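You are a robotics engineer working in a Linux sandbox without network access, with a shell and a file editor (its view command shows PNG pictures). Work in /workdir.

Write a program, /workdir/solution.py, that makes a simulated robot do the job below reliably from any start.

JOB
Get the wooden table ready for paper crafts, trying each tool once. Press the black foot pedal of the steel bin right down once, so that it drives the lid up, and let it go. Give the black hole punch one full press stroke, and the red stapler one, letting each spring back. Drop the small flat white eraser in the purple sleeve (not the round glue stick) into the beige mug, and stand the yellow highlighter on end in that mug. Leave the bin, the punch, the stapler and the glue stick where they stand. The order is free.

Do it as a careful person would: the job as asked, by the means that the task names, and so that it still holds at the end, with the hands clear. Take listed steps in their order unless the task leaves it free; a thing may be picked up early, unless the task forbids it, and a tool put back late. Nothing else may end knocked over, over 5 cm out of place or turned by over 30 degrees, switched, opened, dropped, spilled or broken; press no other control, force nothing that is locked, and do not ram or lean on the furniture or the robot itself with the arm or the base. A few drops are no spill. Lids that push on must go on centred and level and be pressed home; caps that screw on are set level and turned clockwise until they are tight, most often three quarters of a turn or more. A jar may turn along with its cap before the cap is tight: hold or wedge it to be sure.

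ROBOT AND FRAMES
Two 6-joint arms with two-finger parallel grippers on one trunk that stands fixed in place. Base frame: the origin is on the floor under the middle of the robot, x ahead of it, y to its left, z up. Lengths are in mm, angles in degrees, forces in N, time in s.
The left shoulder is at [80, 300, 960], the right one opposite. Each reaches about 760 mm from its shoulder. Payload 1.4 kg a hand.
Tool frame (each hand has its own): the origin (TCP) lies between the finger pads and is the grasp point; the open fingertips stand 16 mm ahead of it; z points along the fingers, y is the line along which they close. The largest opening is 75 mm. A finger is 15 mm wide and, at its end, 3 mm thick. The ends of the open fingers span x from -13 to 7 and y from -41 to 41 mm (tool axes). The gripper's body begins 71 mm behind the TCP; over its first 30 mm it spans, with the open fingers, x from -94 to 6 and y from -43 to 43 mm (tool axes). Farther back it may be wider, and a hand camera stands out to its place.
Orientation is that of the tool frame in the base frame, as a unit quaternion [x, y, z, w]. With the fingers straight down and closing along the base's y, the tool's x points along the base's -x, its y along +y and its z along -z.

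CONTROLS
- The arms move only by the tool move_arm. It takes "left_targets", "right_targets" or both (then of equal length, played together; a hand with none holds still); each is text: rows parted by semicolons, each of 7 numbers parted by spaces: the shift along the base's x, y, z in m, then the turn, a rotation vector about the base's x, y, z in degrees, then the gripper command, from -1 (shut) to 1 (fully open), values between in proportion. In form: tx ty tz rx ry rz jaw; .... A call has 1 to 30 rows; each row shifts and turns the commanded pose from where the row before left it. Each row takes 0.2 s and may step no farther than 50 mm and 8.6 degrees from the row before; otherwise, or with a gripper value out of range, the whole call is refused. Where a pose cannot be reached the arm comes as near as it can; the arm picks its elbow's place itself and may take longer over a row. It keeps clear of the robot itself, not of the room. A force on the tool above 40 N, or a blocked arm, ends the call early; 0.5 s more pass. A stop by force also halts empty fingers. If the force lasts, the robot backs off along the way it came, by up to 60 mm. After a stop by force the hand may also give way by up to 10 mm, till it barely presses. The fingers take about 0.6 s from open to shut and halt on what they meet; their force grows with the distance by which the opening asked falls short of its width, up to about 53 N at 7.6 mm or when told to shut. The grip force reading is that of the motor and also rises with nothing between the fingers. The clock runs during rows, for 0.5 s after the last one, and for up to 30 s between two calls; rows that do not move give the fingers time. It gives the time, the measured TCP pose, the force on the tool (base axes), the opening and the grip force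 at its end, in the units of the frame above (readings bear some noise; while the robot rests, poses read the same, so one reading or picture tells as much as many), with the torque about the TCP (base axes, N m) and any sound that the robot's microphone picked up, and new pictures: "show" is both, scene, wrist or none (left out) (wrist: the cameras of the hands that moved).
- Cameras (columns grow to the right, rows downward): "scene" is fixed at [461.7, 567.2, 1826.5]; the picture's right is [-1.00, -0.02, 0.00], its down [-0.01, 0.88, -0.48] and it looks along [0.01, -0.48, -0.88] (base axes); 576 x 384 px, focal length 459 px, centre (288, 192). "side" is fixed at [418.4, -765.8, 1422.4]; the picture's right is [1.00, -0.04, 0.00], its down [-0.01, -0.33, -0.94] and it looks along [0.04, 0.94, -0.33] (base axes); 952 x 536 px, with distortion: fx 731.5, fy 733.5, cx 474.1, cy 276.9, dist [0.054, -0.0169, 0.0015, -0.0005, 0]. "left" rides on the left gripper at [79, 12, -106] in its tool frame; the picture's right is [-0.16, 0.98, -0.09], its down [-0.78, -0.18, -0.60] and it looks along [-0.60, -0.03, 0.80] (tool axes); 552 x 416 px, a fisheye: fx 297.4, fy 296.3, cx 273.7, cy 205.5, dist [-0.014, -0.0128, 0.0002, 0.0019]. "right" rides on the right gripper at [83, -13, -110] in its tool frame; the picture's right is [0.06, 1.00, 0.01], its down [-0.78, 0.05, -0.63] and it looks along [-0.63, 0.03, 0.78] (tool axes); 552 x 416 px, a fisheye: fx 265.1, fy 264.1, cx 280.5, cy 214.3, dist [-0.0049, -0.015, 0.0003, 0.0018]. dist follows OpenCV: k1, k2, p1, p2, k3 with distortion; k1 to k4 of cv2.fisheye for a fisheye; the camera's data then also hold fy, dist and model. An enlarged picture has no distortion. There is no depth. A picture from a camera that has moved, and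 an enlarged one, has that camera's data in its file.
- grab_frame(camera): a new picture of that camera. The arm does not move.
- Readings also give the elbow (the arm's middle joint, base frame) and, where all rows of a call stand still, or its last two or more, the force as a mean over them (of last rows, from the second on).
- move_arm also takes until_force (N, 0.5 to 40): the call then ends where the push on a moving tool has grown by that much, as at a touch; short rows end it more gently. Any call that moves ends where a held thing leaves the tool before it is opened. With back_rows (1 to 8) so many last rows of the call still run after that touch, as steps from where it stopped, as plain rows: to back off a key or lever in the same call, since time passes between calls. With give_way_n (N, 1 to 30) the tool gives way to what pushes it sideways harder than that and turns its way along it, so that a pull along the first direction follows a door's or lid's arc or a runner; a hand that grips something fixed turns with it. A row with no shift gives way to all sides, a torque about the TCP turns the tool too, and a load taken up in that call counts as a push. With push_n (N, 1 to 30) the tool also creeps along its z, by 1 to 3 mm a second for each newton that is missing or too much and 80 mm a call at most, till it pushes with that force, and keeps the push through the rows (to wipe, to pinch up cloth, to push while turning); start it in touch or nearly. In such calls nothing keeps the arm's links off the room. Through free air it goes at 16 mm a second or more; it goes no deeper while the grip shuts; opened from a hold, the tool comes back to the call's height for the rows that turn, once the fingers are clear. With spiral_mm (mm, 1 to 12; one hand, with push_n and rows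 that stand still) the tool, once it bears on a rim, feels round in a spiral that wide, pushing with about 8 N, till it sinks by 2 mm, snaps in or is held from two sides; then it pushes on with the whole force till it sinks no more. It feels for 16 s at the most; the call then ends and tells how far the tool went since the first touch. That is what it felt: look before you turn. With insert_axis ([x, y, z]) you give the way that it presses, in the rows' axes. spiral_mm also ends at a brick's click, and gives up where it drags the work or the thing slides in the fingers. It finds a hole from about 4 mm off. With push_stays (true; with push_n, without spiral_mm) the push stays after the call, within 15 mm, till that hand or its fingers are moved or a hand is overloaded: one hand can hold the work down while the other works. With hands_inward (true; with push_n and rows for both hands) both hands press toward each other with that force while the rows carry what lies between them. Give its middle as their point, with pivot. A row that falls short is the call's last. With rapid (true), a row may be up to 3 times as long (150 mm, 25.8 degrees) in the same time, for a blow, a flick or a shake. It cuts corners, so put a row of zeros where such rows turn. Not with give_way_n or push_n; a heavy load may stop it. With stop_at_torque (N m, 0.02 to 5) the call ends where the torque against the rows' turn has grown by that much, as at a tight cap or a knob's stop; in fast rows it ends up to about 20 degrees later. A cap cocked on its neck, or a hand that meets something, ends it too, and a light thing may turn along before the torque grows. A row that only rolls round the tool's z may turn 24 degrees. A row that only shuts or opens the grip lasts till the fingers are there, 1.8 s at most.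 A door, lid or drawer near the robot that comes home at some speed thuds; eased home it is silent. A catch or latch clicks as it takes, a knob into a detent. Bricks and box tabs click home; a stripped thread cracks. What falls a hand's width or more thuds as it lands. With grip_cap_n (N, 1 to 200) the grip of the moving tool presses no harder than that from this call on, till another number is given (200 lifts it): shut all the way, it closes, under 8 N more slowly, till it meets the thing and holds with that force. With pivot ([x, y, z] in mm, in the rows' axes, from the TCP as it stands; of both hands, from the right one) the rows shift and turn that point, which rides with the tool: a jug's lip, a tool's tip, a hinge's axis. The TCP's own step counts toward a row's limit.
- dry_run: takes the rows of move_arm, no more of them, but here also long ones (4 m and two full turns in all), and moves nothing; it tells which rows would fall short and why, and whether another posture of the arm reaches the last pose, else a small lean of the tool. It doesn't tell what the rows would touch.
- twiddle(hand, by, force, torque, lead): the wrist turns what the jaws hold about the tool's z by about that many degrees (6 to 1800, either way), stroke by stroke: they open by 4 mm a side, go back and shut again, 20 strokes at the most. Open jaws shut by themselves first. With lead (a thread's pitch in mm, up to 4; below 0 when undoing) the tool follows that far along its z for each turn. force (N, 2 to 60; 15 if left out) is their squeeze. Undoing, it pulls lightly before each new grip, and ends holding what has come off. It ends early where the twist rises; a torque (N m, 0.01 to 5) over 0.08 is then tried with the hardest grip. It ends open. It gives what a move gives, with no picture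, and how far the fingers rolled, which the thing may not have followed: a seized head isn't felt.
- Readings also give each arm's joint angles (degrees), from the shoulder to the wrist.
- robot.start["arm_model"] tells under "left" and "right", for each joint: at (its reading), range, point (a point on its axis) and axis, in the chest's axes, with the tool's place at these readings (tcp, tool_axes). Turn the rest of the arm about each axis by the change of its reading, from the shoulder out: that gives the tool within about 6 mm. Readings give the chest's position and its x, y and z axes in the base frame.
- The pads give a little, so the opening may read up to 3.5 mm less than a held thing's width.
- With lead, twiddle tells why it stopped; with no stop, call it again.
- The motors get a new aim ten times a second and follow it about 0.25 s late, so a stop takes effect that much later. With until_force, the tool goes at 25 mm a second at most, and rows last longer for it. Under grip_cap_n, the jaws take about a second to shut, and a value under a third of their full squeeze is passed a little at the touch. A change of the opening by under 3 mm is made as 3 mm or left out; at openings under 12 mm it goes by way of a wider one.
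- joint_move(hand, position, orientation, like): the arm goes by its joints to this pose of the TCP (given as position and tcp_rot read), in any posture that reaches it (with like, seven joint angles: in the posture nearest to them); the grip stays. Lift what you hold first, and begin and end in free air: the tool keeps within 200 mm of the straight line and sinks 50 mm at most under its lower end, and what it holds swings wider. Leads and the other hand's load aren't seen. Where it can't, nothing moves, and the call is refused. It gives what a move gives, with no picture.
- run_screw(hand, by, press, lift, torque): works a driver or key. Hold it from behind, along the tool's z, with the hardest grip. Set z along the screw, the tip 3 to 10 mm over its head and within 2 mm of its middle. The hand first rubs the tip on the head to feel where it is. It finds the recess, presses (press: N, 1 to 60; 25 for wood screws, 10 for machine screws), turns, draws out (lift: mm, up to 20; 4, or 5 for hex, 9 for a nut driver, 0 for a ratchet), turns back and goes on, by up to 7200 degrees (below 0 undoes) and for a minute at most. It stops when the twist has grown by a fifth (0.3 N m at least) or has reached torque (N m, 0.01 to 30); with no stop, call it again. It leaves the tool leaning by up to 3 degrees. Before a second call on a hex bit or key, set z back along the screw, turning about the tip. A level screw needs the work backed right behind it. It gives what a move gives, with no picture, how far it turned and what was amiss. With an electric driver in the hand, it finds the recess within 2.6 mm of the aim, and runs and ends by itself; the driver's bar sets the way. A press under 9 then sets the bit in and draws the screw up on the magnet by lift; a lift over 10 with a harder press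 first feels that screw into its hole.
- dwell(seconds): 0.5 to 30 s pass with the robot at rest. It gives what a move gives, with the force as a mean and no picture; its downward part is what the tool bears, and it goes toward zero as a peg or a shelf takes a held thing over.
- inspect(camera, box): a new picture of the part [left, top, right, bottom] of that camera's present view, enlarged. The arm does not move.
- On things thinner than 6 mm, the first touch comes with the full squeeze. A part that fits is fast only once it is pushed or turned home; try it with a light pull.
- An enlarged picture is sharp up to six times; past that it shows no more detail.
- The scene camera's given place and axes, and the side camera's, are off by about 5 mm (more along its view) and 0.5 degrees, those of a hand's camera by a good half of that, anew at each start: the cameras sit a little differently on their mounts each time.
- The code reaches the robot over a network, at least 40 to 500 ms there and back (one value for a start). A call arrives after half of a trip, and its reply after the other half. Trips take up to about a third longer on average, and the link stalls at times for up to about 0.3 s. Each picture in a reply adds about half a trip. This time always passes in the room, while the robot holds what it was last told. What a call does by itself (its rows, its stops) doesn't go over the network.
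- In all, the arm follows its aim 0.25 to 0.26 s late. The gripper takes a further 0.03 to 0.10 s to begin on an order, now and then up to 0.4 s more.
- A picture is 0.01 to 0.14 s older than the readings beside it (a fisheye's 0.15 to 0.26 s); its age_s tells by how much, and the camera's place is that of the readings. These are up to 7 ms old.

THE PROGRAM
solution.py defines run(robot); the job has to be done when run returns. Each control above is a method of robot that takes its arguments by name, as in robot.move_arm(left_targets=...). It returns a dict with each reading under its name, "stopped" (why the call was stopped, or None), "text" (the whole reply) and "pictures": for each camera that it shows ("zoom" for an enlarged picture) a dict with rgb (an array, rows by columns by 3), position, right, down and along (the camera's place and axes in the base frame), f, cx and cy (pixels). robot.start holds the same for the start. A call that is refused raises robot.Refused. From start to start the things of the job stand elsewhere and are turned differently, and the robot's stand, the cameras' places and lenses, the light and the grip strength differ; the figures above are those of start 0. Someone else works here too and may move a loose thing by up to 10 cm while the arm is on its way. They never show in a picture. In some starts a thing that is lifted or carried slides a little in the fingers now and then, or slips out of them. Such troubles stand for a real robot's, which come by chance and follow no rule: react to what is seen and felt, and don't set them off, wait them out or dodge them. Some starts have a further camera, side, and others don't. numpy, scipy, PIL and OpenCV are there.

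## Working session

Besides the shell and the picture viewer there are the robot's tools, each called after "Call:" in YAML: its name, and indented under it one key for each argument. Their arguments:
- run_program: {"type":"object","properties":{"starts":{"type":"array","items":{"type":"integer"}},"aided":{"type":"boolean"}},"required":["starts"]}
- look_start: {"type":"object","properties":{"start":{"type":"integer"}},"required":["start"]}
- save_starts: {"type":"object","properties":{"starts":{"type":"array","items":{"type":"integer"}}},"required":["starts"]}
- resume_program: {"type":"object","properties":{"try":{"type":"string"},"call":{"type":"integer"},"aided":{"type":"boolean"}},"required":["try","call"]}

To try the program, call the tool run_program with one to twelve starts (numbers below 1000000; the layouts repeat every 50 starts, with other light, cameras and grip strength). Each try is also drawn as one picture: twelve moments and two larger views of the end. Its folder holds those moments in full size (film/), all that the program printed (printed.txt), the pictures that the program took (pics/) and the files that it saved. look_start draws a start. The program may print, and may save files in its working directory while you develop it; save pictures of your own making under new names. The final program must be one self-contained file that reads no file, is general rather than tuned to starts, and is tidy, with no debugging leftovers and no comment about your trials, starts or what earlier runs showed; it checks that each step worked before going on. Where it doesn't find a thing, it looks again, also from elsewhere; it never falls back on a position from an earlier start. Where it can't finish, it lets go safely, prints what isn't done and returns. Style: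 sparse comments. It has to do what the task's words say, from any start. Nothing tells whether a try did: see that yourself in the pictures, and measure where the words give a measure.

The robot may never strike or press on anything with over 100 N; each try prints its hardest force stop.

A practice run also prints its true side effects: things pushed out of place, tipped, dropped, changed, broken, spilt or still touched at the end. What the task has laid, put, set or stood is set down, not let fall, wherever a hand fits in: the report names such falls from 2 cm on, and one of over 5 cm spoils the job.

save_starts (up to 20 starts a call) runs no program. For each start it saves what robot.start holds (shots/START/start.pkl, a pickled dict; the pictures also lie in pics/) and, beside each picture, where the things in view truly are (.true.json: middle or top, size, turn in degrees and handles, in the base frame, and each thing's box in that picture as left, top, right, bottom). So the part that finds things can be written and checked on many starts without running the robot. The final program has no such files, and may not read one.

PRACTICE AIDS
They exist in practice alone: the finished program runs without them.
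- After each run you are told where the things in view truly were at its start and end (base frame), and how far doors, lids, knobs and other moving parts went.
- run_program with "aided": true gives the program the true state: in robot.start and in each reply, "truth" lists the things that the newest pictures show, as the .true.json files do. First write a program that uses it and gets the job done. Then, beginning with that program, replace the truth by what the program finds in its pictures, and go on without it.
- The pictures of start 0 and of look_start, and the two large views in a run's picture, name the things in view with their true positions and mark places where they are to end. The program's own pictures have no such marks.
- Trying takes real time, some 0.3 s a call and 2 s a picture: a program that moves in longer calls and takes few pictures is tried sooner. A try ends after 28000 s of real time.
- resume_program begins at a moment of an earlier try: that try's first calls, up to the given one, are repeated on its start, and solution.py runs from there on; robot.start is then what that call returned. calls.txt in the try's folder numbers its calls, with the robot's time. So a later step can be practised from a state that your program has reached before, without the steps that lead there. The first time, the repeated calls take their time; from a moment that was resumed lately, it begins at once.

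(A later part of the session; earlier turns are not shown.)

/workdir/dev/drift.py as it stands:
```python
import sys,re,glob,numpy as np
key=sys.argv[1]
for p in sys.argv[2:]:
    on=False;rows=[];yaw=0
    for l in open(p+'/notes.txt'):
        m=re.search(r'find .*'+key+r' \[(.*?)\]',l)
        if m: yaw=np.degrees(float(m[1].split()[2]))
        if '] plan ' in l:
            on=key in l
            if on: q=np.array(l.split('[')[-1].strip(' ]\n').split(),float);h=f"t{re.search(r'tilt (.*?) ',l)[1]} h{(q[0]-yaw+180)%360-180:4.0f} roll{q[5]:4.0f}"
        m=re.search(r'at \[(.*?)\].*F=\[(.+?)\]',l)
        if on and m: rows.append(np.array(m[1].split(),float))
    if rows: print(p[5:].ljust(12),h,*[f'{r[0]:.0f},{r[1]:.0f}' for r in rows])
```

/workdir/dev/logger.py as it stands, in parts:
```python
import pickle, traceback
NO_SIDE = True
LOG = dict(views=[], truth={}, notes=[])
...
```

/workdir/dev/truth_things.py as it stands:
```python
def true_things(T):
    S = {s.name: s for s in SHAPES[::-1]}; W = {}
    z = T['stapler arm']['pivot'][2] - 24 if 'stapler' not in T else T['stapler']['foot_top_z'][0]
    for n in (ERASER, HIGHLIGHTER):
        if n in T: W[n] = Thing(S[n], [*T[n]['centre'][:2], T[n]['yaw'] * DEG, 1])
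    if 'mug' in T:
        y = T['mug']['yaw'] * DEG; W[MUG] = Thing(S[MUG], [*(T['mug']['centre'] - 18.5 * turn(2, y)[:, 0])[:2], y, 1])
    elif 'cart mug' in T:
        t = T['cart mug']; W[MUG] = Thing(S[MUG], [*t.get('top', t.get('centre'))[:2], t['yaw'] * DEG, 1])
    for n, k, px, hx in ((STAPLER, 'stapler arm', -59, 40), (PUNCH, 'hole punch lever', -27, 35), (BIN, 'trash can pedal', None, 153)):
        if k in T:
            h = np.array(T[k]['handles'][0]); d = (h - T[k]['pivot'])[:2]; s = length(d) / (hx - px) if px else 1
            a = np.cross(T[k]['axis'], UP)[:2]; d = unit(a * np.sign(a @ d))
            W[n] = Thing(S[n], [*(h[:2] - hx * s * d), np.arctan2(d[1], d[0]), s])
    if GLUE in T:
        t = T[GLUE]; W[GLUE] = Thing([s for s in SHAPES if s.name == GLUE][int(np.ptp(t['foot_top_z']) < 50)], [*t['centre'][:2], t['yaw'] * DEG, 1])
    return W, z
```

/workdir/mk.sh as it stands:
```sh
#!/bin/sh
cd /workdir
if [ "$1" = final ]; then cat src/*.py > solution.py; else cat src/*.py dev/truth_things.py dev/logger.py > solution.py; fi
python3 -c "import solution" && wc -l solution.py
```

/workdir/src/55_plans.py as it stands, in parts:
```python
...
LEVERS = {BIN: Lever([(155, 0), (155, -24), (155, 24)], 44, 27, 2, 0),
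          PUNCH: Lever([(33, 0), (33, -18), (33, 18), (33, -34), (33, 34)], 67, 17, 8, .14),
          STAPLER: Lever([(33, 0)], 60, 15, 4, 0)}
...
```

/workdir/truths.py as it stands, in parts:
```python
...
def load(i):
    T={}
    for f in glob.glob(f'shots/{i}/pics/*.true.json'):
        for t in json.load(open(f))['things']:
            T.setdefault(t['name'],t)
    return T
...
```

```bash
cd /workdir && sed -i 's/^NO_SIDE = True/NO_SIDE = False/' dev/logger.py && python3 dev/sum.py runs/021_* && python3 dev/drift.py punch runs/019_* runs/021_*; for s in 123 129 63; do echo == $s; grep -n "plan mug" -A14 runs/021_start$s/notes.txt | tail -16 | cut -c1-210; done
```

```text
021_start119 bin:r45t22(6.5@21.0 F[28.5] x6 tr31.7) hol:l75t55(16.0@16.0 F[19.6, 24.5] x13 tr14.7) sta:r54t35(9.0@18.5 F[23.5] x-2 tr12.4) era:l63t20 mug:l58t50  [ 2.6 -0.2 40. ] true [ 2.9 2. 38. ]  hig:l71t22 mug:l42t69 upright | Done. [139
021_start121 bin:r47t32(6.5@21.0 F[26.0] x5 tr26.5) hol:r51t35(16.0@16.0 F[18.5] x11 tr14.4) sta:r30t20(9.0@18.5 F[23.5] x3 tr13.2) era:l61t14 mug:l46t30  [ 1.3 5.5 160. ] true [ 0.5 4.3 163. ]  hig:l42t14 mug:l28t78 upright | Done. [129
021_start123 bin:r39t25(6.5@23.5 F[28.5] x4 tr32.6) hol:l72t50(16.0@13.5 F[18.5] x14 tr15.7) sta:l51t35(9.0@18.5 F[23.5] x1 tr13.4) era:l54t10 mug:l52t45  [ 7.7 -2.7 180. ] true [ 8.7 -0.8 180. ]  hig:l96t28 {[117|26] GONE highlighter} {[122|28] TROUBLE the highlighter is not in the hand} hig:l70t20 mug:l43t68 lean40 | Done. [149
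021_start124 bin:r42t28(6.5@21.0 F[28.5] x6 tr31.1) hol:l65t45(16.0@13.5 F[18.5] x12 tr14.9) sta:l44t30(9.0@18.5 F[23.5] x6 tr14.7) era:l54t20 mug:l48t30  [ -2.4 -1.8 350. ] true [ -0.7 -1.6 347. ]  hig:l31t21 mug:l20t71 upright | Done. [131
021_start125 bin:r58t35(6.5@21.0 F[25.4, 29.0] x3 tr27.8) hol:l61t40(16.0@18.5 F[23.3, 29.0] x12 tr13.2) sta:l43t25(9.0@18.5 F[23.5] x8 tr16.1) era:l49t0 mug:l45t30  [ 6.6 -2. 350. ] true [ 7.7 -1.6 344. ]  hig:l107t20 {[113|25] LAY} hig:l50t10 mug:l43t80 mug:l46t72 upright | Done. [155
021_start127 bin:r45t28(6.5@21.0 F[28.5] x5 tr33.) {[47|11] find hole punch False } {[51|13] find hole punch False } {[55|14] in place hole punch False } hol:r65t35(16.0@16.0 F[21.0] x10 tr15.5) sta:r38t25(9.0@21.0 F[23.5] x2 tr15.2) era:l53t11 mug:l47t40  [ 6.4 -6.4 190. ] true [ 7.8 -5.2 187. ]  hig:l37t30 {[138|34] find mug False } {[142|36] find mug False } {[145|37] in place mug False } mug:l25t59 upright | Done. [160
021_start128 bin:r51t25(6.5@21.0 F[28.5] x7 tr30.3) {[48|11] find hole punch False } {[52|13] find hole punch False } {[56|14] in place hole punch False } hol:l66t45(16.0@16.0 F[21.0] x12 tr14.3) sta:l44t30(9.0@21.0 F[28.5] x2 tr16.9) era:l56t20 mug:l51t40  [ 2.4 -1. 350. ] true [ 3.7 -1.6 353. ]  hig:l108t30 {[131|30] LAY} hig:l48t10 mug:l42t80 {[170|41] shows highlighter False} upright | Done. [171
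021_start129 {[21|6] find bin False } bin:r51t32(6.5@21.0 F[28.5] x4 tr31.2) hol:r79t50(16.0@18.5 F[20.1, 23.6] x12 tr15.2) sta:r50t30(9.0@18.5 F[23.5] x3 tr13.2) era:l64t30 mug:l56t45  [ 0. 0. 350.] true [ 1.3 -1.2 344. ]  hig:l152t41 {[129|28] LAY} hig:r66t22 mug:r35t72 lean39 | Done. [173
021_start131 bin:r42t25(6.5@23.5 F[28.5] x5 tr32.1) hol:r86t50(16.0@13.5 F[18.5] x10 tr14.1) sta:r57t40(9.0@21.0 F[23.1, 28.1] x5 tr14.6) era:l62t21 mug:l57t50  [-0.6 -4.6 20. ] true [ 0. -3.8 15. ]  hig:l100t15 mug:l55t80 upright | Done. [133
021_start63 bin:r34t18(6.5@21.0 F[28.5] x5 tr33.) hol:r74t40(16.0@16.0 F[16.0] x17 tr14.2) {[57|12] depths hole punch SLID [-4.2 -3.4  1.2  8.8 14.2]} sta:r39t25(9.0@18.5 F[23.5] x2 tr17.4) era:r65t20 mug:r61t60  [ 4. 5.6 20. ] true [ 4.9 3.3 21. ]  hig:l88t20 {[122|27] LAY} hig:l32t20 mug:l23t72 lean36 | Done. [165
019_start22  t55 h 173 roll  87 1,-0 3,-1 6,-0 9,0 10,-1 12,-0 12,0
019_start56  t61 h  93 roll  13 3,-3 4,-1 6,-1 7,-3 8,-4 13,-2 11,-4 12,-4
019_start57  t35 h-166 roll -71 2,-1 2,-1 4,-2 7,-1 9,-0 11,-1 13,-2 13,1
019_start58  t61 h  94 roll  13 0,-2 2,-2 3,-2 8,-4 10,-3 12,-2 12,-4 11,-3 -0,2 1,-2 2,-4 5,-4 12,-3 11,-4 14,-3 11,-1
019_start59  t50 h 126 roll  -0 1,-3 1,-4 1,-2 5,-4 7,-4 13,-3 13,-5 13,-5
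019_start60  t45 h 103 roll   0 1,-2 2,-4 3,-4 5,-5 7,-6 7,-7 8,-8
019_start61  t40 h  96 roll  86 2,-2 4,-3 6,-3 8,-4 10,-5 11,-5 11,-6 12,-7 11,-7
019_start66  t45 h 135 roll   0 1,-2 4,-4 3,-2 8,-2 10,-3 10,-3 11,-4 12,-5 15,-2
019_start67  t50 h-142 roll -28 1,-1 3,-2 5,-1 9,2 12,3 12,3 14,2
019_start68  t40 h-152 roll -28 4,0 4,0 5,0 7,1 9,1 10,1 12,1 13,1 13,2
019_start76  t75 h-127 roll  74 1,-1 3,0 5,0 7,0 8,1 9,2
021_start119 t55 h 123 roll   0 2,-3 2,-4 1,-0 6,-6 14,-5 13,-1 14,-5 13,-2
021_start121 t35 h-130 roll  -0 1,2 4,2 6,2 9,3 10,3 10,4 11,5
021_start123 t50 h 164 roll  28 3,-1 5,-0 3,0 12,-2 11,-2 12,-1 14,-3
021_start124 t45 h 161 roll -14 0,-1 6,-2 5,-2 10,-2 10,-2 11,-1 12,-2
021_start125 t40 h 170 roll -28 1,-0 4,-1 4,-1 6,-1 8,-1 10,-1 12,-1 12,-2 12,-1
021_start127 t35 h-171 roll -86 -3,-2 -0,-1 3,-2 5,-2 6,-2 8,-2 9,-3 10,-3
021_start128 t45 h 119 roll   0 -1,-2 2,-6 2,-4 2,-4 9,-5 11,-6 11,-7 12,-8
021_start129 t50 h-113 roll -57 2,1 4,1 6,2 8,3 10,3 11,4 12,5 12,6
021_start131 t50 h-128 roll  57 -1,-1 3,3 6,3 8,4 9,4 10,5 10,6
021_start63  t40 h-102 roll  86 2,1 4,1 7,2 11,4 15,5 17,7
== 123
86-[112|24]       truth highlighter [582.0, 398.0, 902.0] -> [499.0, 393.0, 902.0] -124.0 93
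87-[112|24]    at [ 3.6 -2.3 28.9] rot 1 lag 1 aimz -8 open 45.2 [1.2, -0.8, 2.8] 
88-[113|24]    at [1.9 0.  4.7] rot 1 lag 1 aimz -14 open 45.2 [-0.2, -2.3, 5.2] 
--
107:[137|33] plan mug left cost 43 tilt 68 bank 8 20 True [-10.   33.2  79.7   5.8  39.2 -11. ]
108-[138|34] in hand highlighter [43.2  0.  24.5] 20 -> [41.9  0.  26.7] 23 true [42.3  1.4 27.1]
109-[139|34]       truth highlighter [647.0, 301.0, 1078.0] -> [653.0, 309.0, 967.0] -61.0 97
110-[139|34]    at [0.3 0.5 6.9] rot 1 lag 1 aimz 8 open 16.0 [5.9, -1.3, 2.5] 
111-[140|34]       truth highlighter [653.0, 309.0, 967.0] -> [654.0, 309.0, 960.0] -65.0 96
112-[140|34]    at [ 0.6  0.2 -0.1] rot 1 lag 1 aimz 4 open 16.0 [4.7, -1.0, 0.7] 
113-[141|34]    at [ 1.8  0.5 -0.5] rot 0 lag 0 aimz 0 open 16.0 [6.5, -2.1, 3.1] 
114-[142|34]    at [ 0.7  0.4 -0.6] rot 1 lag 1 aimz 0 open 16.0 [5.4, -0.9, 0.8] 
115-[145|36]       truth highlighter [655.0, 309.0, 960.0] -> [664.0, 308.0, 960.0] -32.0 101
116-[145|36]    at [-0.5 -0.1 -2.9] rot 0 lag 0 aimz 3 open 33.0 [5.6, -1.4, 1.3] 
117-[146|36]       truth highlighter [664.0, 308.0, 960.0] -> [635.0, 292.0, 950.0] -105.0 94
118-[149|37] shows highlighter True
== 129
87-[119|27]    at [ 9.4 -2.1 29.7] rot 1 lag 1 aimz -9 open 45.2 [0.7, 0.2, 2.1] 
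88-[120|27]    at [-0.8  1.3  3. ] rot 1 lag 1 aimz -14 open 45.2 [-6.1, 0.0, 1.6] 
89-[121|27]    at [-0.8  1.2  2.9] rot 2 lag 2 aimz -19 open 45.2 [7.0, -1.7, 7.4] 
--
119:[160|35] plan mug right cost 35 tilt 72 bank 1 20 True [37.2 59.3 34.2 16.3 21.9 -6.6]
120-[161|36] in hand highlighter [43.2  0.  26.5] 20 -> [47.3  0.  31.1] 23 true [40.9  1.1 27.2]
121-[162|36]       truth highlighter [566.0, 154.0, 1098.0] -> [586.0, 170.0, 994.0] -117.0 95
122-[162|36]    at [ 0.2  6.6 17.1] rot 2 lag 0 aimz -3 open 15.9 [-11.8, -9.5, -4.4] 
123-[163|36]       truth highlighter [586.0, 170.0, 994.0] -> [590.0, 175.0, 975.0] -116.0 94
124-[163|36]    at [-0.3  0.3 -1.9] rot 2 lag 0 aimz -5 open 15.9 [-3.7, -2.9, 0.5] 
125-[164|36]    at [-0.6 -0.9 -0.7] rot 2 lag 0 aimz -8 open 15.9 [2.5, -0.3, 1.9] 
126-[165|36]    at [-1.1 -2.7 -1.7] rot 3 lag 1 aimz -9 open 15.9 [7.8, 4.6, 3.3] 
127-[166|36]    at [-1.1 -2.7 -1.9] rot 4 lag 2 aimz -9 open 15.9 [7.5, 4.7, 4.0] 
128-[169|38]       truth highlighter [593.0, 178.0, 975.0] -> [581.0, 151.0, 965.0] -115.0 129
129-[169|38]    at [-2.  -2.3 -2.9] rot 4 lag 2 aimz -8 open 33.0 [1.8, 0.6, 0.2] 
130-[173|39] shows highlighter True
== 63
81-[109|26] plan highlighter left cost 88 tilt 20 bank 0 -20 False [-3.6 47.5 52.4 60.8 -5.5 15.5]
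82-[110|26]    at [-4.1  3.  23.2] rot 1 lag 1 aimz -2 open 45.0 [6.2, -0.2, 2.8] 
83-[111|26]    at [-3.   1.   3.2] rot 0 lag 0 aimz -7 open 45.0 [8.0, 0.5, 6.2] 
--
119:[152|34] plan mug left cost 23 tilt 72 bank -1 20 True [-10.8  32.6  81.3   3.  -46.3  19.1]
120-[153|35] in hand highlighter [43.2  0.  24.5] 20 -> [42.6  0.  25.6] 21 true [45.4  1.4 28.9]
121-[154|35]       truth highlighter [595.0, 89.0, 1084.0] -> [603.0, 75.0, 984.0] -66.0 95
122-[154|35]    at [ 1.8 -0.8 20.5] rot 0 lag 0 aimz -6 open 15.1 [2.0, 0.1, 2.9] 
123-[155|35]       truth highlighter [603.0, 75.0, 984.0] -> [604.0, 73.0, 966.0] -60.0 96
124-[155|35]    at [ 0.4 -0.7  2.2] rot 1 lag 1 aimz -12 open 15.1 [-5.3, 1.0, 0.9] 
125-[156|35]    at [-0.5 -1.8  2. ] rot 2 lag 2 aimz -16 open 15.1 [2.1, 0.5, 3.0] 
126-[157|35]    at [-0.8 -2.2  1.9] rot 3 lag 3 aimz -16 open 15.1 [5.0, 0.2, 2.9] 
127-[158|35]    at [-0.7 -1.7  1.9] rot 3 lag 3 aimz -16 open 15.1 [6.5, -0.6, 3.3] 
128-[161|37]       truth highlighter [606.0, 72.0, 966.0] -> [588.0, 93.0, 956.0] -50.0 115
129-[161|37]    at [-0.4 -1.9  2.4] rot 3 lag 3 aimz -16 open 33.0 [1.2, 0.7, 1.6] 
130-[165|38] shows highlighter True
```

```bash
cd /workdir && python3 - <<'E'
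import pickle,glob
n=0
for i in range(38):
    s=pickle.load(open(f'shots/{i}/start.pkl','rb'))
    print(i,'side' in s['pictures'],end='; ')
E
for d in runs/019_* runs/021_*; do echo -n "$d "; ls $d/pics | grep -c side; done
```

```text
0 True; 1 True; 2 True; 3 True; 4 True; 5 True; 6 True; 7 True; 8 True; 9 True; 10 True; 11 True; 12 True; 13 True; 14 True; 15 True; 16 True; 17 True; 18 True; 19 True; 20 True; 21 True; 22 True; 23 True; 24 True; 25 True; 26 True; 27 True; 28 True; 29 True; 30 True; 31 True; 32 True; 33 True; 34 True; 35 True; 36 True; 37 True; runs/019_start22 10
runs/019_start56 8
runs/019_start57 6
runs/019_start58 6
runs/019_start59 14
runs/019_start60 8
runs/019_start61 12
runs/019_start63 14
runs/019_start66 6
runs/019_start67 6
runs/019_start68 10
runs/019_start76 8
runs/021_start119 2
runs/021_start121 2
runs/021_start123 2
runs/021_start124 2
runs/021_start125 2
runs/021_start127 2
runs/021_start128 2
runs/021_start129 2
runs/021_start131 2
runs/021_start63 2
```

```bash
cd /workdir && sed -i 's/(33, -34), (33, 34)\], 67, 17, 8, .14)/(33, -34), (33, 34)], 67, 17, 9, .14)/' src/55_plans.py && ./mk.sh
```

```text
1558 solution.py
```

Call:
run_program:
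  starts: [82,83,84,85,87,53,64,70,86,51,80,62]
  aided: true

```text
start 82: the program ran to its end; ended at 213 s after 140 calls; force stops 0; side effects: none; picture: runs/022_start82/film.png
truly, at the start (base frame, mm): trash can pedal middle [625.0, -144.0, 929.0], turned to -0.0 degrees (shut 0.0, open 6.0); hole punch lever middle [709.0, 102.0, 948.0], turned to -0.0 degrees (shut 0.0, open 16.0); stapler arm middle [560.0, 0.0, 929.0], turned to -0.0 degrees (shut 0.0, open 9.0); eraser middle [495.0, 145.0, 896.0], turned 160.0 degrees; cart mug top [601.0, 258.0, 895.0], turned 75.0 degrees; highlighter middle [549.0, 366.0, 899.0], turned -127.0 degrees; mug middle [606.0, 276.0, 940.0], turned 75.0 degrees; stapler middle [560.0, 1.0, 905.0], turned -92.0 degrees; trash can middle [774.0, -137.0, 1063.0], turned -88.0 degrees
truly, at the end (base frame, mm): trash can pedal middle [625.0, -144.0, 929.0], turned to -0.0 degrees (shut 0.0, open 6.0); hole punch lever middle [709.0, 102.0, 948.0], turned to -0.0 degrees (shut 0.0, open 16.0); stapler arm middle [560.0, 0.0, 929.0], turned to -0.0 degrees (shut 0.0, open 9.0); eraser middle [611.0, 256.0, 901.0], turned 178.0 degrees; cart mug top [601.0, 258.0, 895.0], turned 75.0 degrees; highlighter middle [594.0, 277.0, 956.0], turned 14.0 degrees; mug middle [606.0, 276.0, 940.0], turned 75.0 degrees; stapler middle [560.0, 1.0, 905.0], turned -92.0 degrees
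truly, parts that move: trash can pedal turns from 0 (shut) to 6 (open) degrees: -0 at the start, -0 to 6.5 on the way, -0 at the end; hole punch lever turns from 0 (shut) to 16 (open) degrees: -0 at the start, -0 to 16 on the way, -0 at the end; stapler arm turns from 0 (shut) to 9 (open) degrees: -0 at the start, -0 to 9 on the way, -0 at the end; trash can lid turns from 0 (shut) to 94 (open) degrees: -0 at the start, -0 to 32.4 on the way, -0 at the end
Done.

start 83: the program ran to its end; ended at 220 s after 144 calls; force stops 0; side effects: none; picture: runs/022_start83/film.png
truly, at the start (base frame, mm): trash can pedal middle [569.0, -222.0, 939.0], turned to -0.0 degrees (shut 0.0, open 6.0); hole punch lever middle [638.0, -1.0, 954.0], turned to -0.0 degrees (shut 0.0, open 16.0); stapler arm middle [495.0, -68.0, 939.0], turned to -0.0 degrees (shut 0.0, open 9.0); eraser middle [435.0, 66.0, 906.0], turned -87.0 degrees; cart mug top [542.0, 220.0, 905.0], turned 43.0 degrees; highlighter middle [489.0, 351.0, 909.0], turned -30.0 degrees; stapler middle [495.0, -67.0, 915.0], turned -97.0 degrees; mug middle [555.0, 233.0, 950.0], turned 43.0 degrees; trash can middle [677.0, -327.0, 1073.0], turned -134.0 degrees; hole punch middle [647.0, 3.0, 918.0], turned -67.0 degrees
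truly, at the end (base frame, mm): trash can pedal middle [569.0, -222.0, 939.0], turned to -0.0 degrees (shut 0.0, open 6.0); hole punch lever middle [638.0, -1.0, 954.0], turned to -0.0 degrees (shut 0.0, open 16.0); stapler arm middle [495.0, -68.0, 939.0], turned to -0.0 degrees (shut 0.0, open 9.0); eraser middle [541.0, 219.0, 911.0], turned -14.0 degrees; cart mug top [542.0, 220.0, 905.0], turned 43.0 degrees; highlighter middle [541.0, 213.0, 959.0], turned 62.0 degrees; mug middle [555.0, 233.0, 950.0], turned 43.0 degrees; stapler middle [495.0, -67.0, 915.0], turned -97.0 degrees; trash can middle [677.0, -327.0, 1073.0], turned -134.0 degrees; trash can lid middle [676.0, -326.0, 1263.0], turned to -0.0 degrees (shut 0.0, open 94.0)
truly, parts that move: trash can pedal turns from 0 (shut) to 6 (open) degrees: -0 at the start, -0 to 6.5 on the way, -0 at the end; hole punch lever turns from 0 (shut) to 16 (open) degrees: -0 at the start, -0 to 16 on the way, -0 at the end; stapler arm turns from 0 (shut) to 9 (open) degrees: -0 at the start, -0 to 9 on the way, -0 at the end; trash can lid turns from 0 (shut) to 94 (open) degrees: -0 at the start, -0 to 35.2 on the way, -0 at the end
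Done.

start 84: the program ran to its end; ended at 220 s after 145 calls; force stops 0; side effects: none; picture: runs/022_start84/film.png
truly, at the start (base frame, mm): trash can pedal middle [568.0, -198.0, 939.0], turned to -0.0 degrees (shut 0.0, open 6.0); hole punch lever middle [705.0, -3.0, 954.0], turned to -0.0 degrees (shut 0.0, open 16.0); stapler arm middle [537.0, -57.0, 941.0], turned to -0.0 degrees (shut 0.0, open 9.0); eraser middle [501.0, 56.0, 906.0], turned 12.0 degrees; cart mug top [574.0, 150.0, 905.0], turned -47.0 degrees; highlighter middle [570.0, 280.0, 909.0], turned 130.0 degrees; mug middle [586.0, 137.0, 950.0], turned -47.0 degrees; stapler middle [538.0, -56.0, 916.0], turned -127.0 degrees; trash can middle [713.0, -238.0, 1073.0], turned -106.0 degrees; hole punch middle [709.0, -12.0, 918.0], turned -156.0 degrees
truly, at the end (base frame, mm): trash can pedal middle [568.0, -198.0, 939.0], turned to -0.0 degrees (shut 0.0, open 6.0); hole punch lever middle [705.0, -3.0, 954.0], turned to -0.0 degrees (shut 0.0, open 16.0); stapler arm middle [537.0, -57.0, 941.0], turned to -0.0 degrees (shut 0.0, open 9.0); eraser middle [575.0, 146.0, 911.0], turned -10.0 degrees; cart mug top [574.0, 150.0, 905.0], turned -47.0 degrees; highlighter middle [592.0, 167.0, 966.0], turned 39.0 degrees; mug middle [586.0, 137.0, 950.0], turned -47.0 degrees; stapler middle [538.0, -56.0, 916.0], turned -126.0 degrees; trash can middle [713.0, -238.0, 1073.0], turned -106.0 degrees
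truly, parts that move: trash can pedal turns from 0 (shut) to 6 (open) degrees: -0 at the start, -0 to 6.5 on the way, -0 at the end; hole punch lever turns from 0 (shut) to 16 (open) degrees: -0 at the start, -0 to 16 on the way, -0 at the end; stapler arm turns from 0 (shut) to 9 (open) degrees: -0 at the start, -0 to 9 on the way, -0 at the end; trash can lid turns from 0 (shut) to 94 (open) degrees: -0 at the start, -0 to 27.4 on the way, -0 at the end
Done.

start 85: the program ran to its end; ended at 287 s after 176 calls; force stops 0; side effects: none; picture: runs/022_start85/film.png
truly, at the start (base frame, mm): trash can pedal middle [615.0, -291.0, 933.0], turned to -0.0 degrees (shut 0.0, open 6.0); hole punch lever middle [732.0, 52.0, 948.0], turned to -0.0 degrees (shut 0.0, open 16.0); stapler arm middle [558.0, -27.0, 935.0], turned to -0.0 degrees (shut 0.0, open 9.0); eraser middle [501.0, 109.0, 899.0], turned 153.0 degrees; highlighter middle [583.0, 372.0, 902.0], turned 56.0 degrees; mug middle [633.0, 174.0, 944.0], turned 2.0 degrees; stapler middle [557.0, -26.0, 910.0], turned -69.0 degrees; trash can middle [757.0, -241.0, 1066.0], turned -71.0 degrees; hole punch middle [737.0, 44.0, 911.0], turned -149.0 degrees
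truly, at the end (base frame, mm): trash can pedal middle [615.0, -291.0, 933.0], turned to -0.0 degrees (shut 0.0, open 6.0); hole punch lever middle [732.0, 52.0, 948.0], turned to -0.0 degrees (shut 0.0, open 16.0); stapler arm middle [558.0, -27.0, 935.0], turned to -0.0 degrees (shut 0.0, open 9.0); eraser middle [619.0, 171.0, 904.0], turned 163.0 degrees; cart mug top [615.0, 173.0, 899.0], turned 2.0 degrees; highlighter middle [645.0, 190.0, 960.0], turned 9.0 degrees; mug middle [633.0, 174.0, 944.0], turned 2.0 degrees; stapler middle [557.0, -26.0, 910.0], turned -69.0 degrees
truly, parts that move: trash can pedal turns from 0 (shut) to 6 (open) degrees: -0 at the start, -0 to 6.5 on the way, -0 at the end; hole punch lever turns from 0 (shut) to 16 (open) degrees: -0 at the start, -0 to 16 on the way, -0 at the end; stapler arm turns from 0 (shut) to 9 (open) degrees: -0 at the start, -0 to 9 on the way, -0 at the end; trash can lid turns from 0 (shut) to 94 (open) degrees: -0 at the start, -0 to 22.7 on the way, -0 at the end
Done.

start 87: the program ran to its end; ended at 243 s after 158 calls; force stops 0; side effects: none; picture: runs/022_start87/film.png
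truly, at the start (base frame, mm): trash can pedal middle [560.0, -113.0, 946.0], turned to -0.0 degrees (shut 0.0, open 6.0); hole punch lever middle [696.0, 77.0, 961.0], turned to -0.0 degrees (shut 0.0, open 16.0); stapler arm middle [549.0, 4.0, 951.0], turned to -0.0 degrees (shut 0.0, open 9.0); eraser middle [494.0, 151.0, 913.0], turned 74.0 degrees; highlighter middle [561.0, 421.0, 916.0], turned -150.0 degrees; mug middle [587.0, 256.0, 957.0], turned -66.0 degrees; trash can middle [675.0, -209.0, 1080.0], turned -130.0 degrees; stapler middle [550.0, 5.0, 924.0], turned -142.0 degrees
truly, at the end (base frame, mm): trash can pedal middle [560.0, -113.0, 946.0], turned to -0.0 degrees (shut 0.0, open 6.0); hole punch lever middle [696.0, 77.0, 961.0], turned to -0.0 degrees (shut 0.0, open 16.0); stapler arm middle [549.0, 4.0, 951.0], turned to -0.0 degrees (shut 0.0, open 9.0); eraser middle [586.0, 262.0, 923.0], turned 170.0 degrees; cart mug top [580.0, 273.0, 912.0], turned -66.0 degrees; highlighter middle [590.0, 281.0, 973.0], turned 19.0 degrees; mug middle [587.0, 256.0, 957.0], turned -66.0 degrees; trash can middle [675.0, -209.0, 1080.0], turned -130.0 degrees; stapler middle [550.0, 5.0, 924.0], turned -142.0 degrees
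truly, parts that move: trash can pedal turns from 0 (shut) to 6 (open) degrees: -0 at the start, -0 to 6.5 on the way, -0 at the end; hole punch lever turns from 0 (shut) to 16 (open) degrees: -0 at the start, -0 to 16 on the way, -0 at the end; stapler arm turns from 0 (shut) to 9 (open) degrees: -0 at the start, -0 to 9 on the way, -0 at the end; trash can lid turns from 0 (shut) to 94 (open) degrees: -0 at the start, -0 to 24.6 on the way, -0 at the end
Done.

start 53: the program ran to its end; ended at 209 s after 133 calls; force stops 0; side effects: none; picture: runs/022_start53/film.png
truly, at the start (base frame, mm): trash can pedal middle [626.0, -131.0, 930.0], turned to -0.0 degrees (shut 0.0, open 6.0); hole punch lever middle [712.0, 115.0, 944.0], turned to -0.0 degrees (shut 0.0, open 16.0); stapler arm middle [571.0, 41.0, 930.0], turned to -0.0 degrees (shut 0.0, open 9.0); eraser middle [507.0, 141.0, 896.0], turned -117.0 degrees; cart mug top [594.0, 285.0, 896.0], turned -47.0 degrees; highlighter middle [539.0, 432.0, 899.0], turned 63.0 degrees; mug middle [606.0, 272.0, 941.0], turned -47.0 degrees; stapler middle [571.0, 42.0, 906.0], turned -87.0 degrees; hole punch middle [717.0, 123.0, 908.0], turned -30.0 degrees; trash can middle [775.0, -120.0, 1063.0], turned -85.0 degrees
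truly, at the end (base frame, mm): trash can pedal middle [626.0, -131.0, 930.0], turned to -0.0 degrees (shut 0.0, open 6.0); hole punch lever middle [712.0, 115.0, 944.0], turned to -0.0 degrees (shut 0.0, open 16.0); stapler arm middle [571.0, 41.0, 930.0], turned to -0.0 degrees (shut 0.0, open 9.0); eraser middle [604.0, 280.0, 907.0], turned -163.0 degrees; cart mug top [594.0, 285.0, 896.0], turned -47.0 degrees; highlighter middle [599.0, 297.0, 957.0], turned 21.0 degrees; mug middle [606.0, 272.0, 941.0], turned -47.0 degrees; stapler middle [571.0, 42.0, 906.0], turned -86.0 degrees
truly, parts that move: trash can pedal turns from 0 (shut) to 6 (open) degrees: -0 at the start, -0 to 6.5 on the way, -0 at the end; hole punch lever turns from 0 (shut) to 16 (open) degrees: -0 at the start, -0 to 16 on the way, -0 at the end; stapler arm turns from 0 (shut) to 9 (open) degrees: -0 at the start, -0 to 9 on the way, -0 at the end; trash can lid turns from 0 (shut) to 94 (open) degrees: -0 at the start, -0 to 19.4 on the way, -0 at the end
Done.

start 64: the program ran to its end; ended at 252 s after 165 calls; force stops 0; side effects: none; picture: runs/022_start64/film.png
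truly, at the start (base frame, mm): trash can pedal middle [664.0, -172.0, 933.0], turned to -0.0 degrees (shut 0.0, open 6.0); hole punch lever middle [701.0, 5.0, 948.0], turned to -0.0 degrees (shut 0.0, open 16.0); stapler arm middle [542.0, -48.0, 934.0], turned to -0.0 degrees (shut 0.0, open 9.0); eraser middle [510.0, 134.0, 900.0], turned 121.0 degrees; cart mug top [635.0, 139.0, 899.0], turned -13.0 degrees; highlighter middle [548.0, 239.0, 902.0], turned -165.0 degrees; mug middle [652.0, 135.0, 944.0], turned -13.0 degrees; stapler middle [541.0, -47.0, 910.0], turned -54.0 degrees; trash can middle [737.0, -303.0, 1066.0], turned -151.0 degrees; hole punch middle [711.0, 4.0, 912.0], turned -95.0 degrees
truly, at the end (base frame, mm): trash can pedal middle [664.0, -173.0, 933.0], turned to -0.0 degrees (shut 0.0, open 6.0); hole punch lever middle [701.0, 5.0, 948.0], turned to -0.0 degrees (shut 0.0, open 16.0); stapler arm middle [542.0, -48.0, 934.0], turned to -0.0 degrees (shut 0.0, open 9.0); eraser middle [640.0, 143.0, 905.0], turned 161.0 degrees; cart mug top [635.0, 139.0, 899.0], turned -13.0 degrees; highlighter middle [634.0, 139.0, 950.0], turned 118.0 degrees; stapler middle [541.0, -47.0, 910.0], turned -54.0 degrees; mug middle [652.0, 135.0, 944.0], turned -13.0 degrees
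truly, parts that move: trash can pedal turns from 0 (shut) to 6 (open) degrees: -0 at the start, -0 to 6.5 on the way, -0 at the end; hole punch lever turns from 0 (shut) to 16 (open) degrees: -0 at the start, -0 to 16 on the way, -0 at the end; stapler arm turns from 0 (shut) to 9 (open) degrees: -0 at the start, -0 to 9 on the way, -0 at the end; trash can lid turns from 0 (shut) to 94 (open) degrees: -0 at the start, -0 to 12.3 on the way, -0 at the end
Done.

start 70: the program ran to its end; ended at 255 s after 165 calls; force stops 0; side effects: none; picture: runs/022_start70/film.png
truly, at the start (base frame, mm): trash can pedal middle [651.0, -351.0, 937.0], turned to -0.0 degrees (shut 0.0, open 6.0); hole punch lever middle [771.0, 64.0, 952.0], turned to -0.0 degrees (shut 0.0, open 16.0); stapler arm middle [613.0, -9.0, 938.0], turned to -0.0 degrees (shut 0.0, open 9.0); eraser middle [542.0, 136.0, 904.0], turned 11.0 degrees; cart mug top [728.0, 297.0, 903.0], turned -172.0 degrees; highlighter middle [586.0, 413.0, 907.0], turned 38.0 degrees; mug middle [710.0, 294.0, 948.0], turned -172.0 degrees; stapler middle [613.0, -8.0, 914.0], turned -114.0 degrees; hole punch middle [778.0, 70.0, 916.0], turned -53.0 degrees
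truly, at the end (base frame, mm): trash can pedal middle [651.0, -351.0, 937.0], turned to -0.0 degrees (shut 0.0, open 6.0); hole punch lever middle [771.0, 65.0, 952.0], turned to -0.0 degrees (shut 0.0, open 16.0); stapler arm middle [613.0, -9.0, 938.0], turned to -0.0 degrees (shut 0.0, open 9.0); eraser middle [726.0, 312.0, 909.0], turned -2.0 degrees; cart mug top [728.0, 297.0, 903.0], turned -172.0 degrees; highlighter middle [751.0, 288.0, 964.0], turned -34.0 degrees; stapler middle [613.0, -8.0, 914.0], turned -114.0 degrees; mug middle [710.0, 294.0, 948.0], turned -172.0 degrees
truly, parts that move: trash can pedal turns from 0 (shut) to 6 (open) degrees: -0 at the start, -0 to 6.5 on the way, -0 at the end; hole punch lever turns from 0 (shut) to 16 (open) degrees: -0 at the start, -0 to 16 on the way, -0 at the end; stapler arm turns from 0 (shut) to 9 (open) degrees: -0 at the start, -0 to 9 on the way, -0 at the end; trash can lid turns from 0 (shut) to 94 (open) degrees: -0 at the start, -0 to 22.8 on the way, -0 at the end
Done.

start 86: the program ran to its end; ended at 279 s after 176 calls; force stops 0; side effects: none; picture: runs/022_start86/film.png
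truly, at the start (base frame, mm): trash can pedal middle [571.0, -283.0, 943.0], turned to -0.0 degrees (shut 0.0, open 6.0); hole punch lever middle [772.0, 26.0, 960.0], turned to -0.0 degrees (shut 0.0, open 16.0); stapler arm middle [629.0, -42.0, 944.0], turned to -0.0 degrees (shut 0.0, open 9.0); eraser middle [549.0, 67.0, 910.0], turned 86.0 degrees; cart mug top [695.0, 164.0, 909.0], turned -133.0 degrees; highlighter middle [586.0, 254.0, 913.0], turned 111.0 degrees; mug middle [683.0, 150.0, 954.0], turned -133.0 degrees; stapler middle [630.0, -41.0, 920.0], turned -149.0 degrees; trash can middle [721.0, -275.0, 1077.0], turned -87.0 degrees
truly, at the end (base frame, mm): trash can pedal middle [571.0, -283.0, 943.0], turned to -0.0 degrees (shut 0.0, open 6.0); hole punch lever middle [773.0, 26.0, 960.0], turned to -0.0 degrees (shut 0.0, open 16.0); stapler arm middle [629.0, -42.0, 944.0], turned to -0.0 degrees (shut 0.0, open 9.0); eraser middle [703.0, 159.0, 915.0], turned -172.0 degrees; cart mug top [695.0, 164.0, 909.0], turned -133.0 degrees; highlighter middle [676.0, 166.0, 967.0], turned -140.0 degrees; stapler middle [630.0, -41.0, 920.0], turned -149.0 degrees; trash can middle [721.0, -275.0, 1077.0], turned -87.0 degrees; mug middle [683.0, 150.0, 954.0], turned -133.0 degrees
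truly, parts that move: trash can pedal turns from 0 (shut) to 6 (open) degrees: -0 at the start, -0 to 6.5 on the way, -0 at the end; hole punch lever turns from 0 (shut) to 16 (open) degrees: -0 at the start, -0 to 16 on the way, -0 at the end; stapler arm turns from 0 (shut) to 9 (open) degrees: -0 at the start, -0 to 9 on the way, -0 at the end; trash can lid turns from 0 (shut) to 94 (open) degrees: -0 at the start, -0 to 20.5 on the way, -0 at the end
the highlighter is not in the hand
the left arm stopped in row 6 (left hand): the held thing left the tool; the commanded pose is now the measured one
Done.

start 51: the program ran to its end; ended at 251 s after 158 calls; force stops 0; side effects: none; picture: runs/022_start51/film.png
truly, at the start (base frame, mm): trash can pedal middle [714.0, -323.0, 949.0], turned to -0.0 degrees (shut 0.0, open 6.0); hole punch lever middle [757.0, 21.0, 967.0], turned to -0.0 degrees (shut 0.0, open 16.0); stapler arm middle [617.0, -59.0, 951.0], turned to -0.0 degrees (shut 0.0, open 9.0); eraser middle [549.0, 62.0, 916.0], turned -104.0 degrees; cart mug top [693.0, 140.0, 915.0], turned 71.0 degrees; highlighter middle [594.0, 293.0, 918.0], turned -141.0 degrees; stapler middle [616.0, -58.0, 926.0], turned -64.0 degrees; mug middle [699.0, 157.0, 960.0], turned 71.0 degrees
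truly, at the end (base frame, mm): trash can pedal middle [714.0, -323.0, 949.0], turned to -0.0 degrees (shut 0.0, open 6.0); hole punch lever middle [757.0, 21.0, 967.0], turned to -0.0 degrees (shut 0.0, open 16.0); stapler arm middle [617.0, -59.0, 951.0], turned to -0.0 degrees (shut 0.0, open 9.0); eraser middle [697.0, 131.0, 921.0], turned -9.0 degrees; cart mug top [693.0, 140.0, 915.0], turned 71.0 degrees; highlighter middle [692.0, 154.0, 976.0], turned -11.0 degrees; stapler middle [616.0, -58.0, 926.0], turned -64.0 degrees; mug middle [699.0, 157.0, 960.0], turned 71.0 degrees
truly, parts that move: trash can pedal turns from 0 (shut) to 6 (open) degrees: -0 at the start, -0 to 6.5 on the way, -0 at the end; hole punch lever turns from 0 (shut) to 16 (open) degrees: -0 at the start, -0 to 16 on the way, -0 at the end; stapler arm turns from 0 (shut) to 9 (open) degrees: -0 at the start, -0 to 9 on the way, -0 at the end; trash can lid turns from 0 (shut) to 94 (open) degrees: -0 at the start, -0 to 35.1 on the way, -0 at the end
Done.

start 80: the program ran to its end; ended at 230 s after 143 calls; force stops 0; side effects: none; picture: runs/022_start80/film.png
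truly, at the start (base frame, mm): trash can pedal middle [704.0, -402.0, 944.0], turned to -0.0 degrees (shut 0.0, open 6.0); hole punch lever middle [759.0, 15.0, 960.0], turned to -0.0 degrees (shut 0.0, open 16.0); stapler arm middle [609.0, -68.0, 949.0], turned to -0.0 degrees (shut 0.0, open 9.0); eraser middle [545.0, 50.0, 911.0], turned 116.0 degrees; cart mug top [716.0, 183.0, 910.0], turned 54.0 degrees; highlighter middle [529.0, 308.0, 914.0], turned -29.0 degrees; stapler middle [610.0, -67.0, 922.0], turned -127.0 degrees; mug middle [726.0, 198.0, 955.0], turned 54.0 degrees; trash can middle [813.0, -299.0, 1078.0], turned -47.0 degrees
truly, at the end (base frame, mm): trash can pedal middle [704.0, -402.0, 944.0], turned to -0.0 degrees (shut 0.0, open 6.0); hole punch lever middle [760.0, 15.0, 960.0], turned to -0.0 degrees (shut 0.0, open 16.0); stapler arm middle [609.0, -68.0, 949.0], turned to -0.0 degrees (shut 0.0, open 9.0); eraser middle [725.0, 183.0, 916.0], turned 178.0 degrees; cart mug top [716.0, 183.0, 910.0], turned 54.0 degrees; highlighter middle [699.0, 198.0, 968.0], turned 10.0 degrees; stapler middle [610.0, -67.0, 922.0], turned -127.0 degrees
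truly, parts that move: trash can pedal turns from 0 (shut) to 6 (open) degrees: -0 at the start, -0 to 6.5 on the way, -0 at the end; hole punch lever turns from 0 (shut) to 16 (open) degrees: -0 at the start, -0 to 16 on the way, -0 at the end; stapler arm turns from 0 (shut) to 9 (open) degrees: -0 at the start, -0 to 9 on the way, -0 at the end; trash can lid turns from 0 (shut) to 94 (open) degrees: -0 at the start, -0 to 39.7 on the way, -0 at the end
Done.

start 62: the program ran to its end; ended at 215 s after 147 calls; force stops 0; side effects: none; picture: runs/022_start62/film.png
truly, at the start (base frame, mm): trash can pedal middle [618.0, 372.0, 945.0], turned to -0.0 degrees (shut 0.0, open 6.0); hole punch lever middle [423.0, 691.0, 962.0], turned to -0.0 degrees (shut 0.0, open 16.0); stapler arm middle [366.0, 529.0, 946.0], turned to -0.0 degrees (shut 0.0, open 9.0); eraser middle [260.0, 600.0, 911.0], turned -85.0 degrees; highlighter middle [48.0, 852.0, 914.0], turned 14.0 degrees; stapler middle [364.0, 530.0, 921.0], turned -13.0 degrees; trash can middle [603.0, 522.0, 1078.0], turned 6.0 degrees; hole punch middle [433.0, 693.0, 924.0], turned -79.0 degrees
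truly, at the end (base frame, mm): trash can pedal middle [618.0, 372.0, 945.0], turned to -0.0 degrees (shut 0.0, open 6.0); hole punch lever middle [423.0, 691.0, 962.0], turned to -0.0 degrees (shut 0.0, open 16.0); stapler arm middle [366.0, 529.0, 946.0], turned to -0.0 degrees (shut 0.0, open 9.0); eraser middle [254.0, 822.0, 916.0], turned -105.0 degrees; cart mug top [251.0, 813.0, 911.0], turned 162.0 degrees; highlighter middle [229.0, 807.0, 972.0], turned 78.0 degrees; stapler middle [364.0, 530.0, 921.0], turned -13.0 degrees; trash can middle [603.0, 522.0, 1078.0], turned 6.0 degrees; hole punch middle [433.0, 693.0, 924.0], turned -79.0 degrees; trash can lid middle [603.0, 521.0, 1269.0], turned to -0.0 degrees (shut 0.0, open 94.0)
truly, parts that move: trash can pedal turns from 0 (shut) to 6 (open) degrees: -0 at the start, -0 to 6.5 on the way, -0 at the end; hole punch lever turns from 0 (shut) to 16 (open) degrees: -0 at the start, -0 to 16 on the way, -0 at the end; stapler arm turns from 0 (shut) to 9 (open) degrees: -0 at the start, -0 to 9 on the way, -0 at the end; trash can lid turns from 0 (shut) to 94 (open) degrees: -0 at the start, -0 to 22.7 on the way, -0 at the end
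Done.
```

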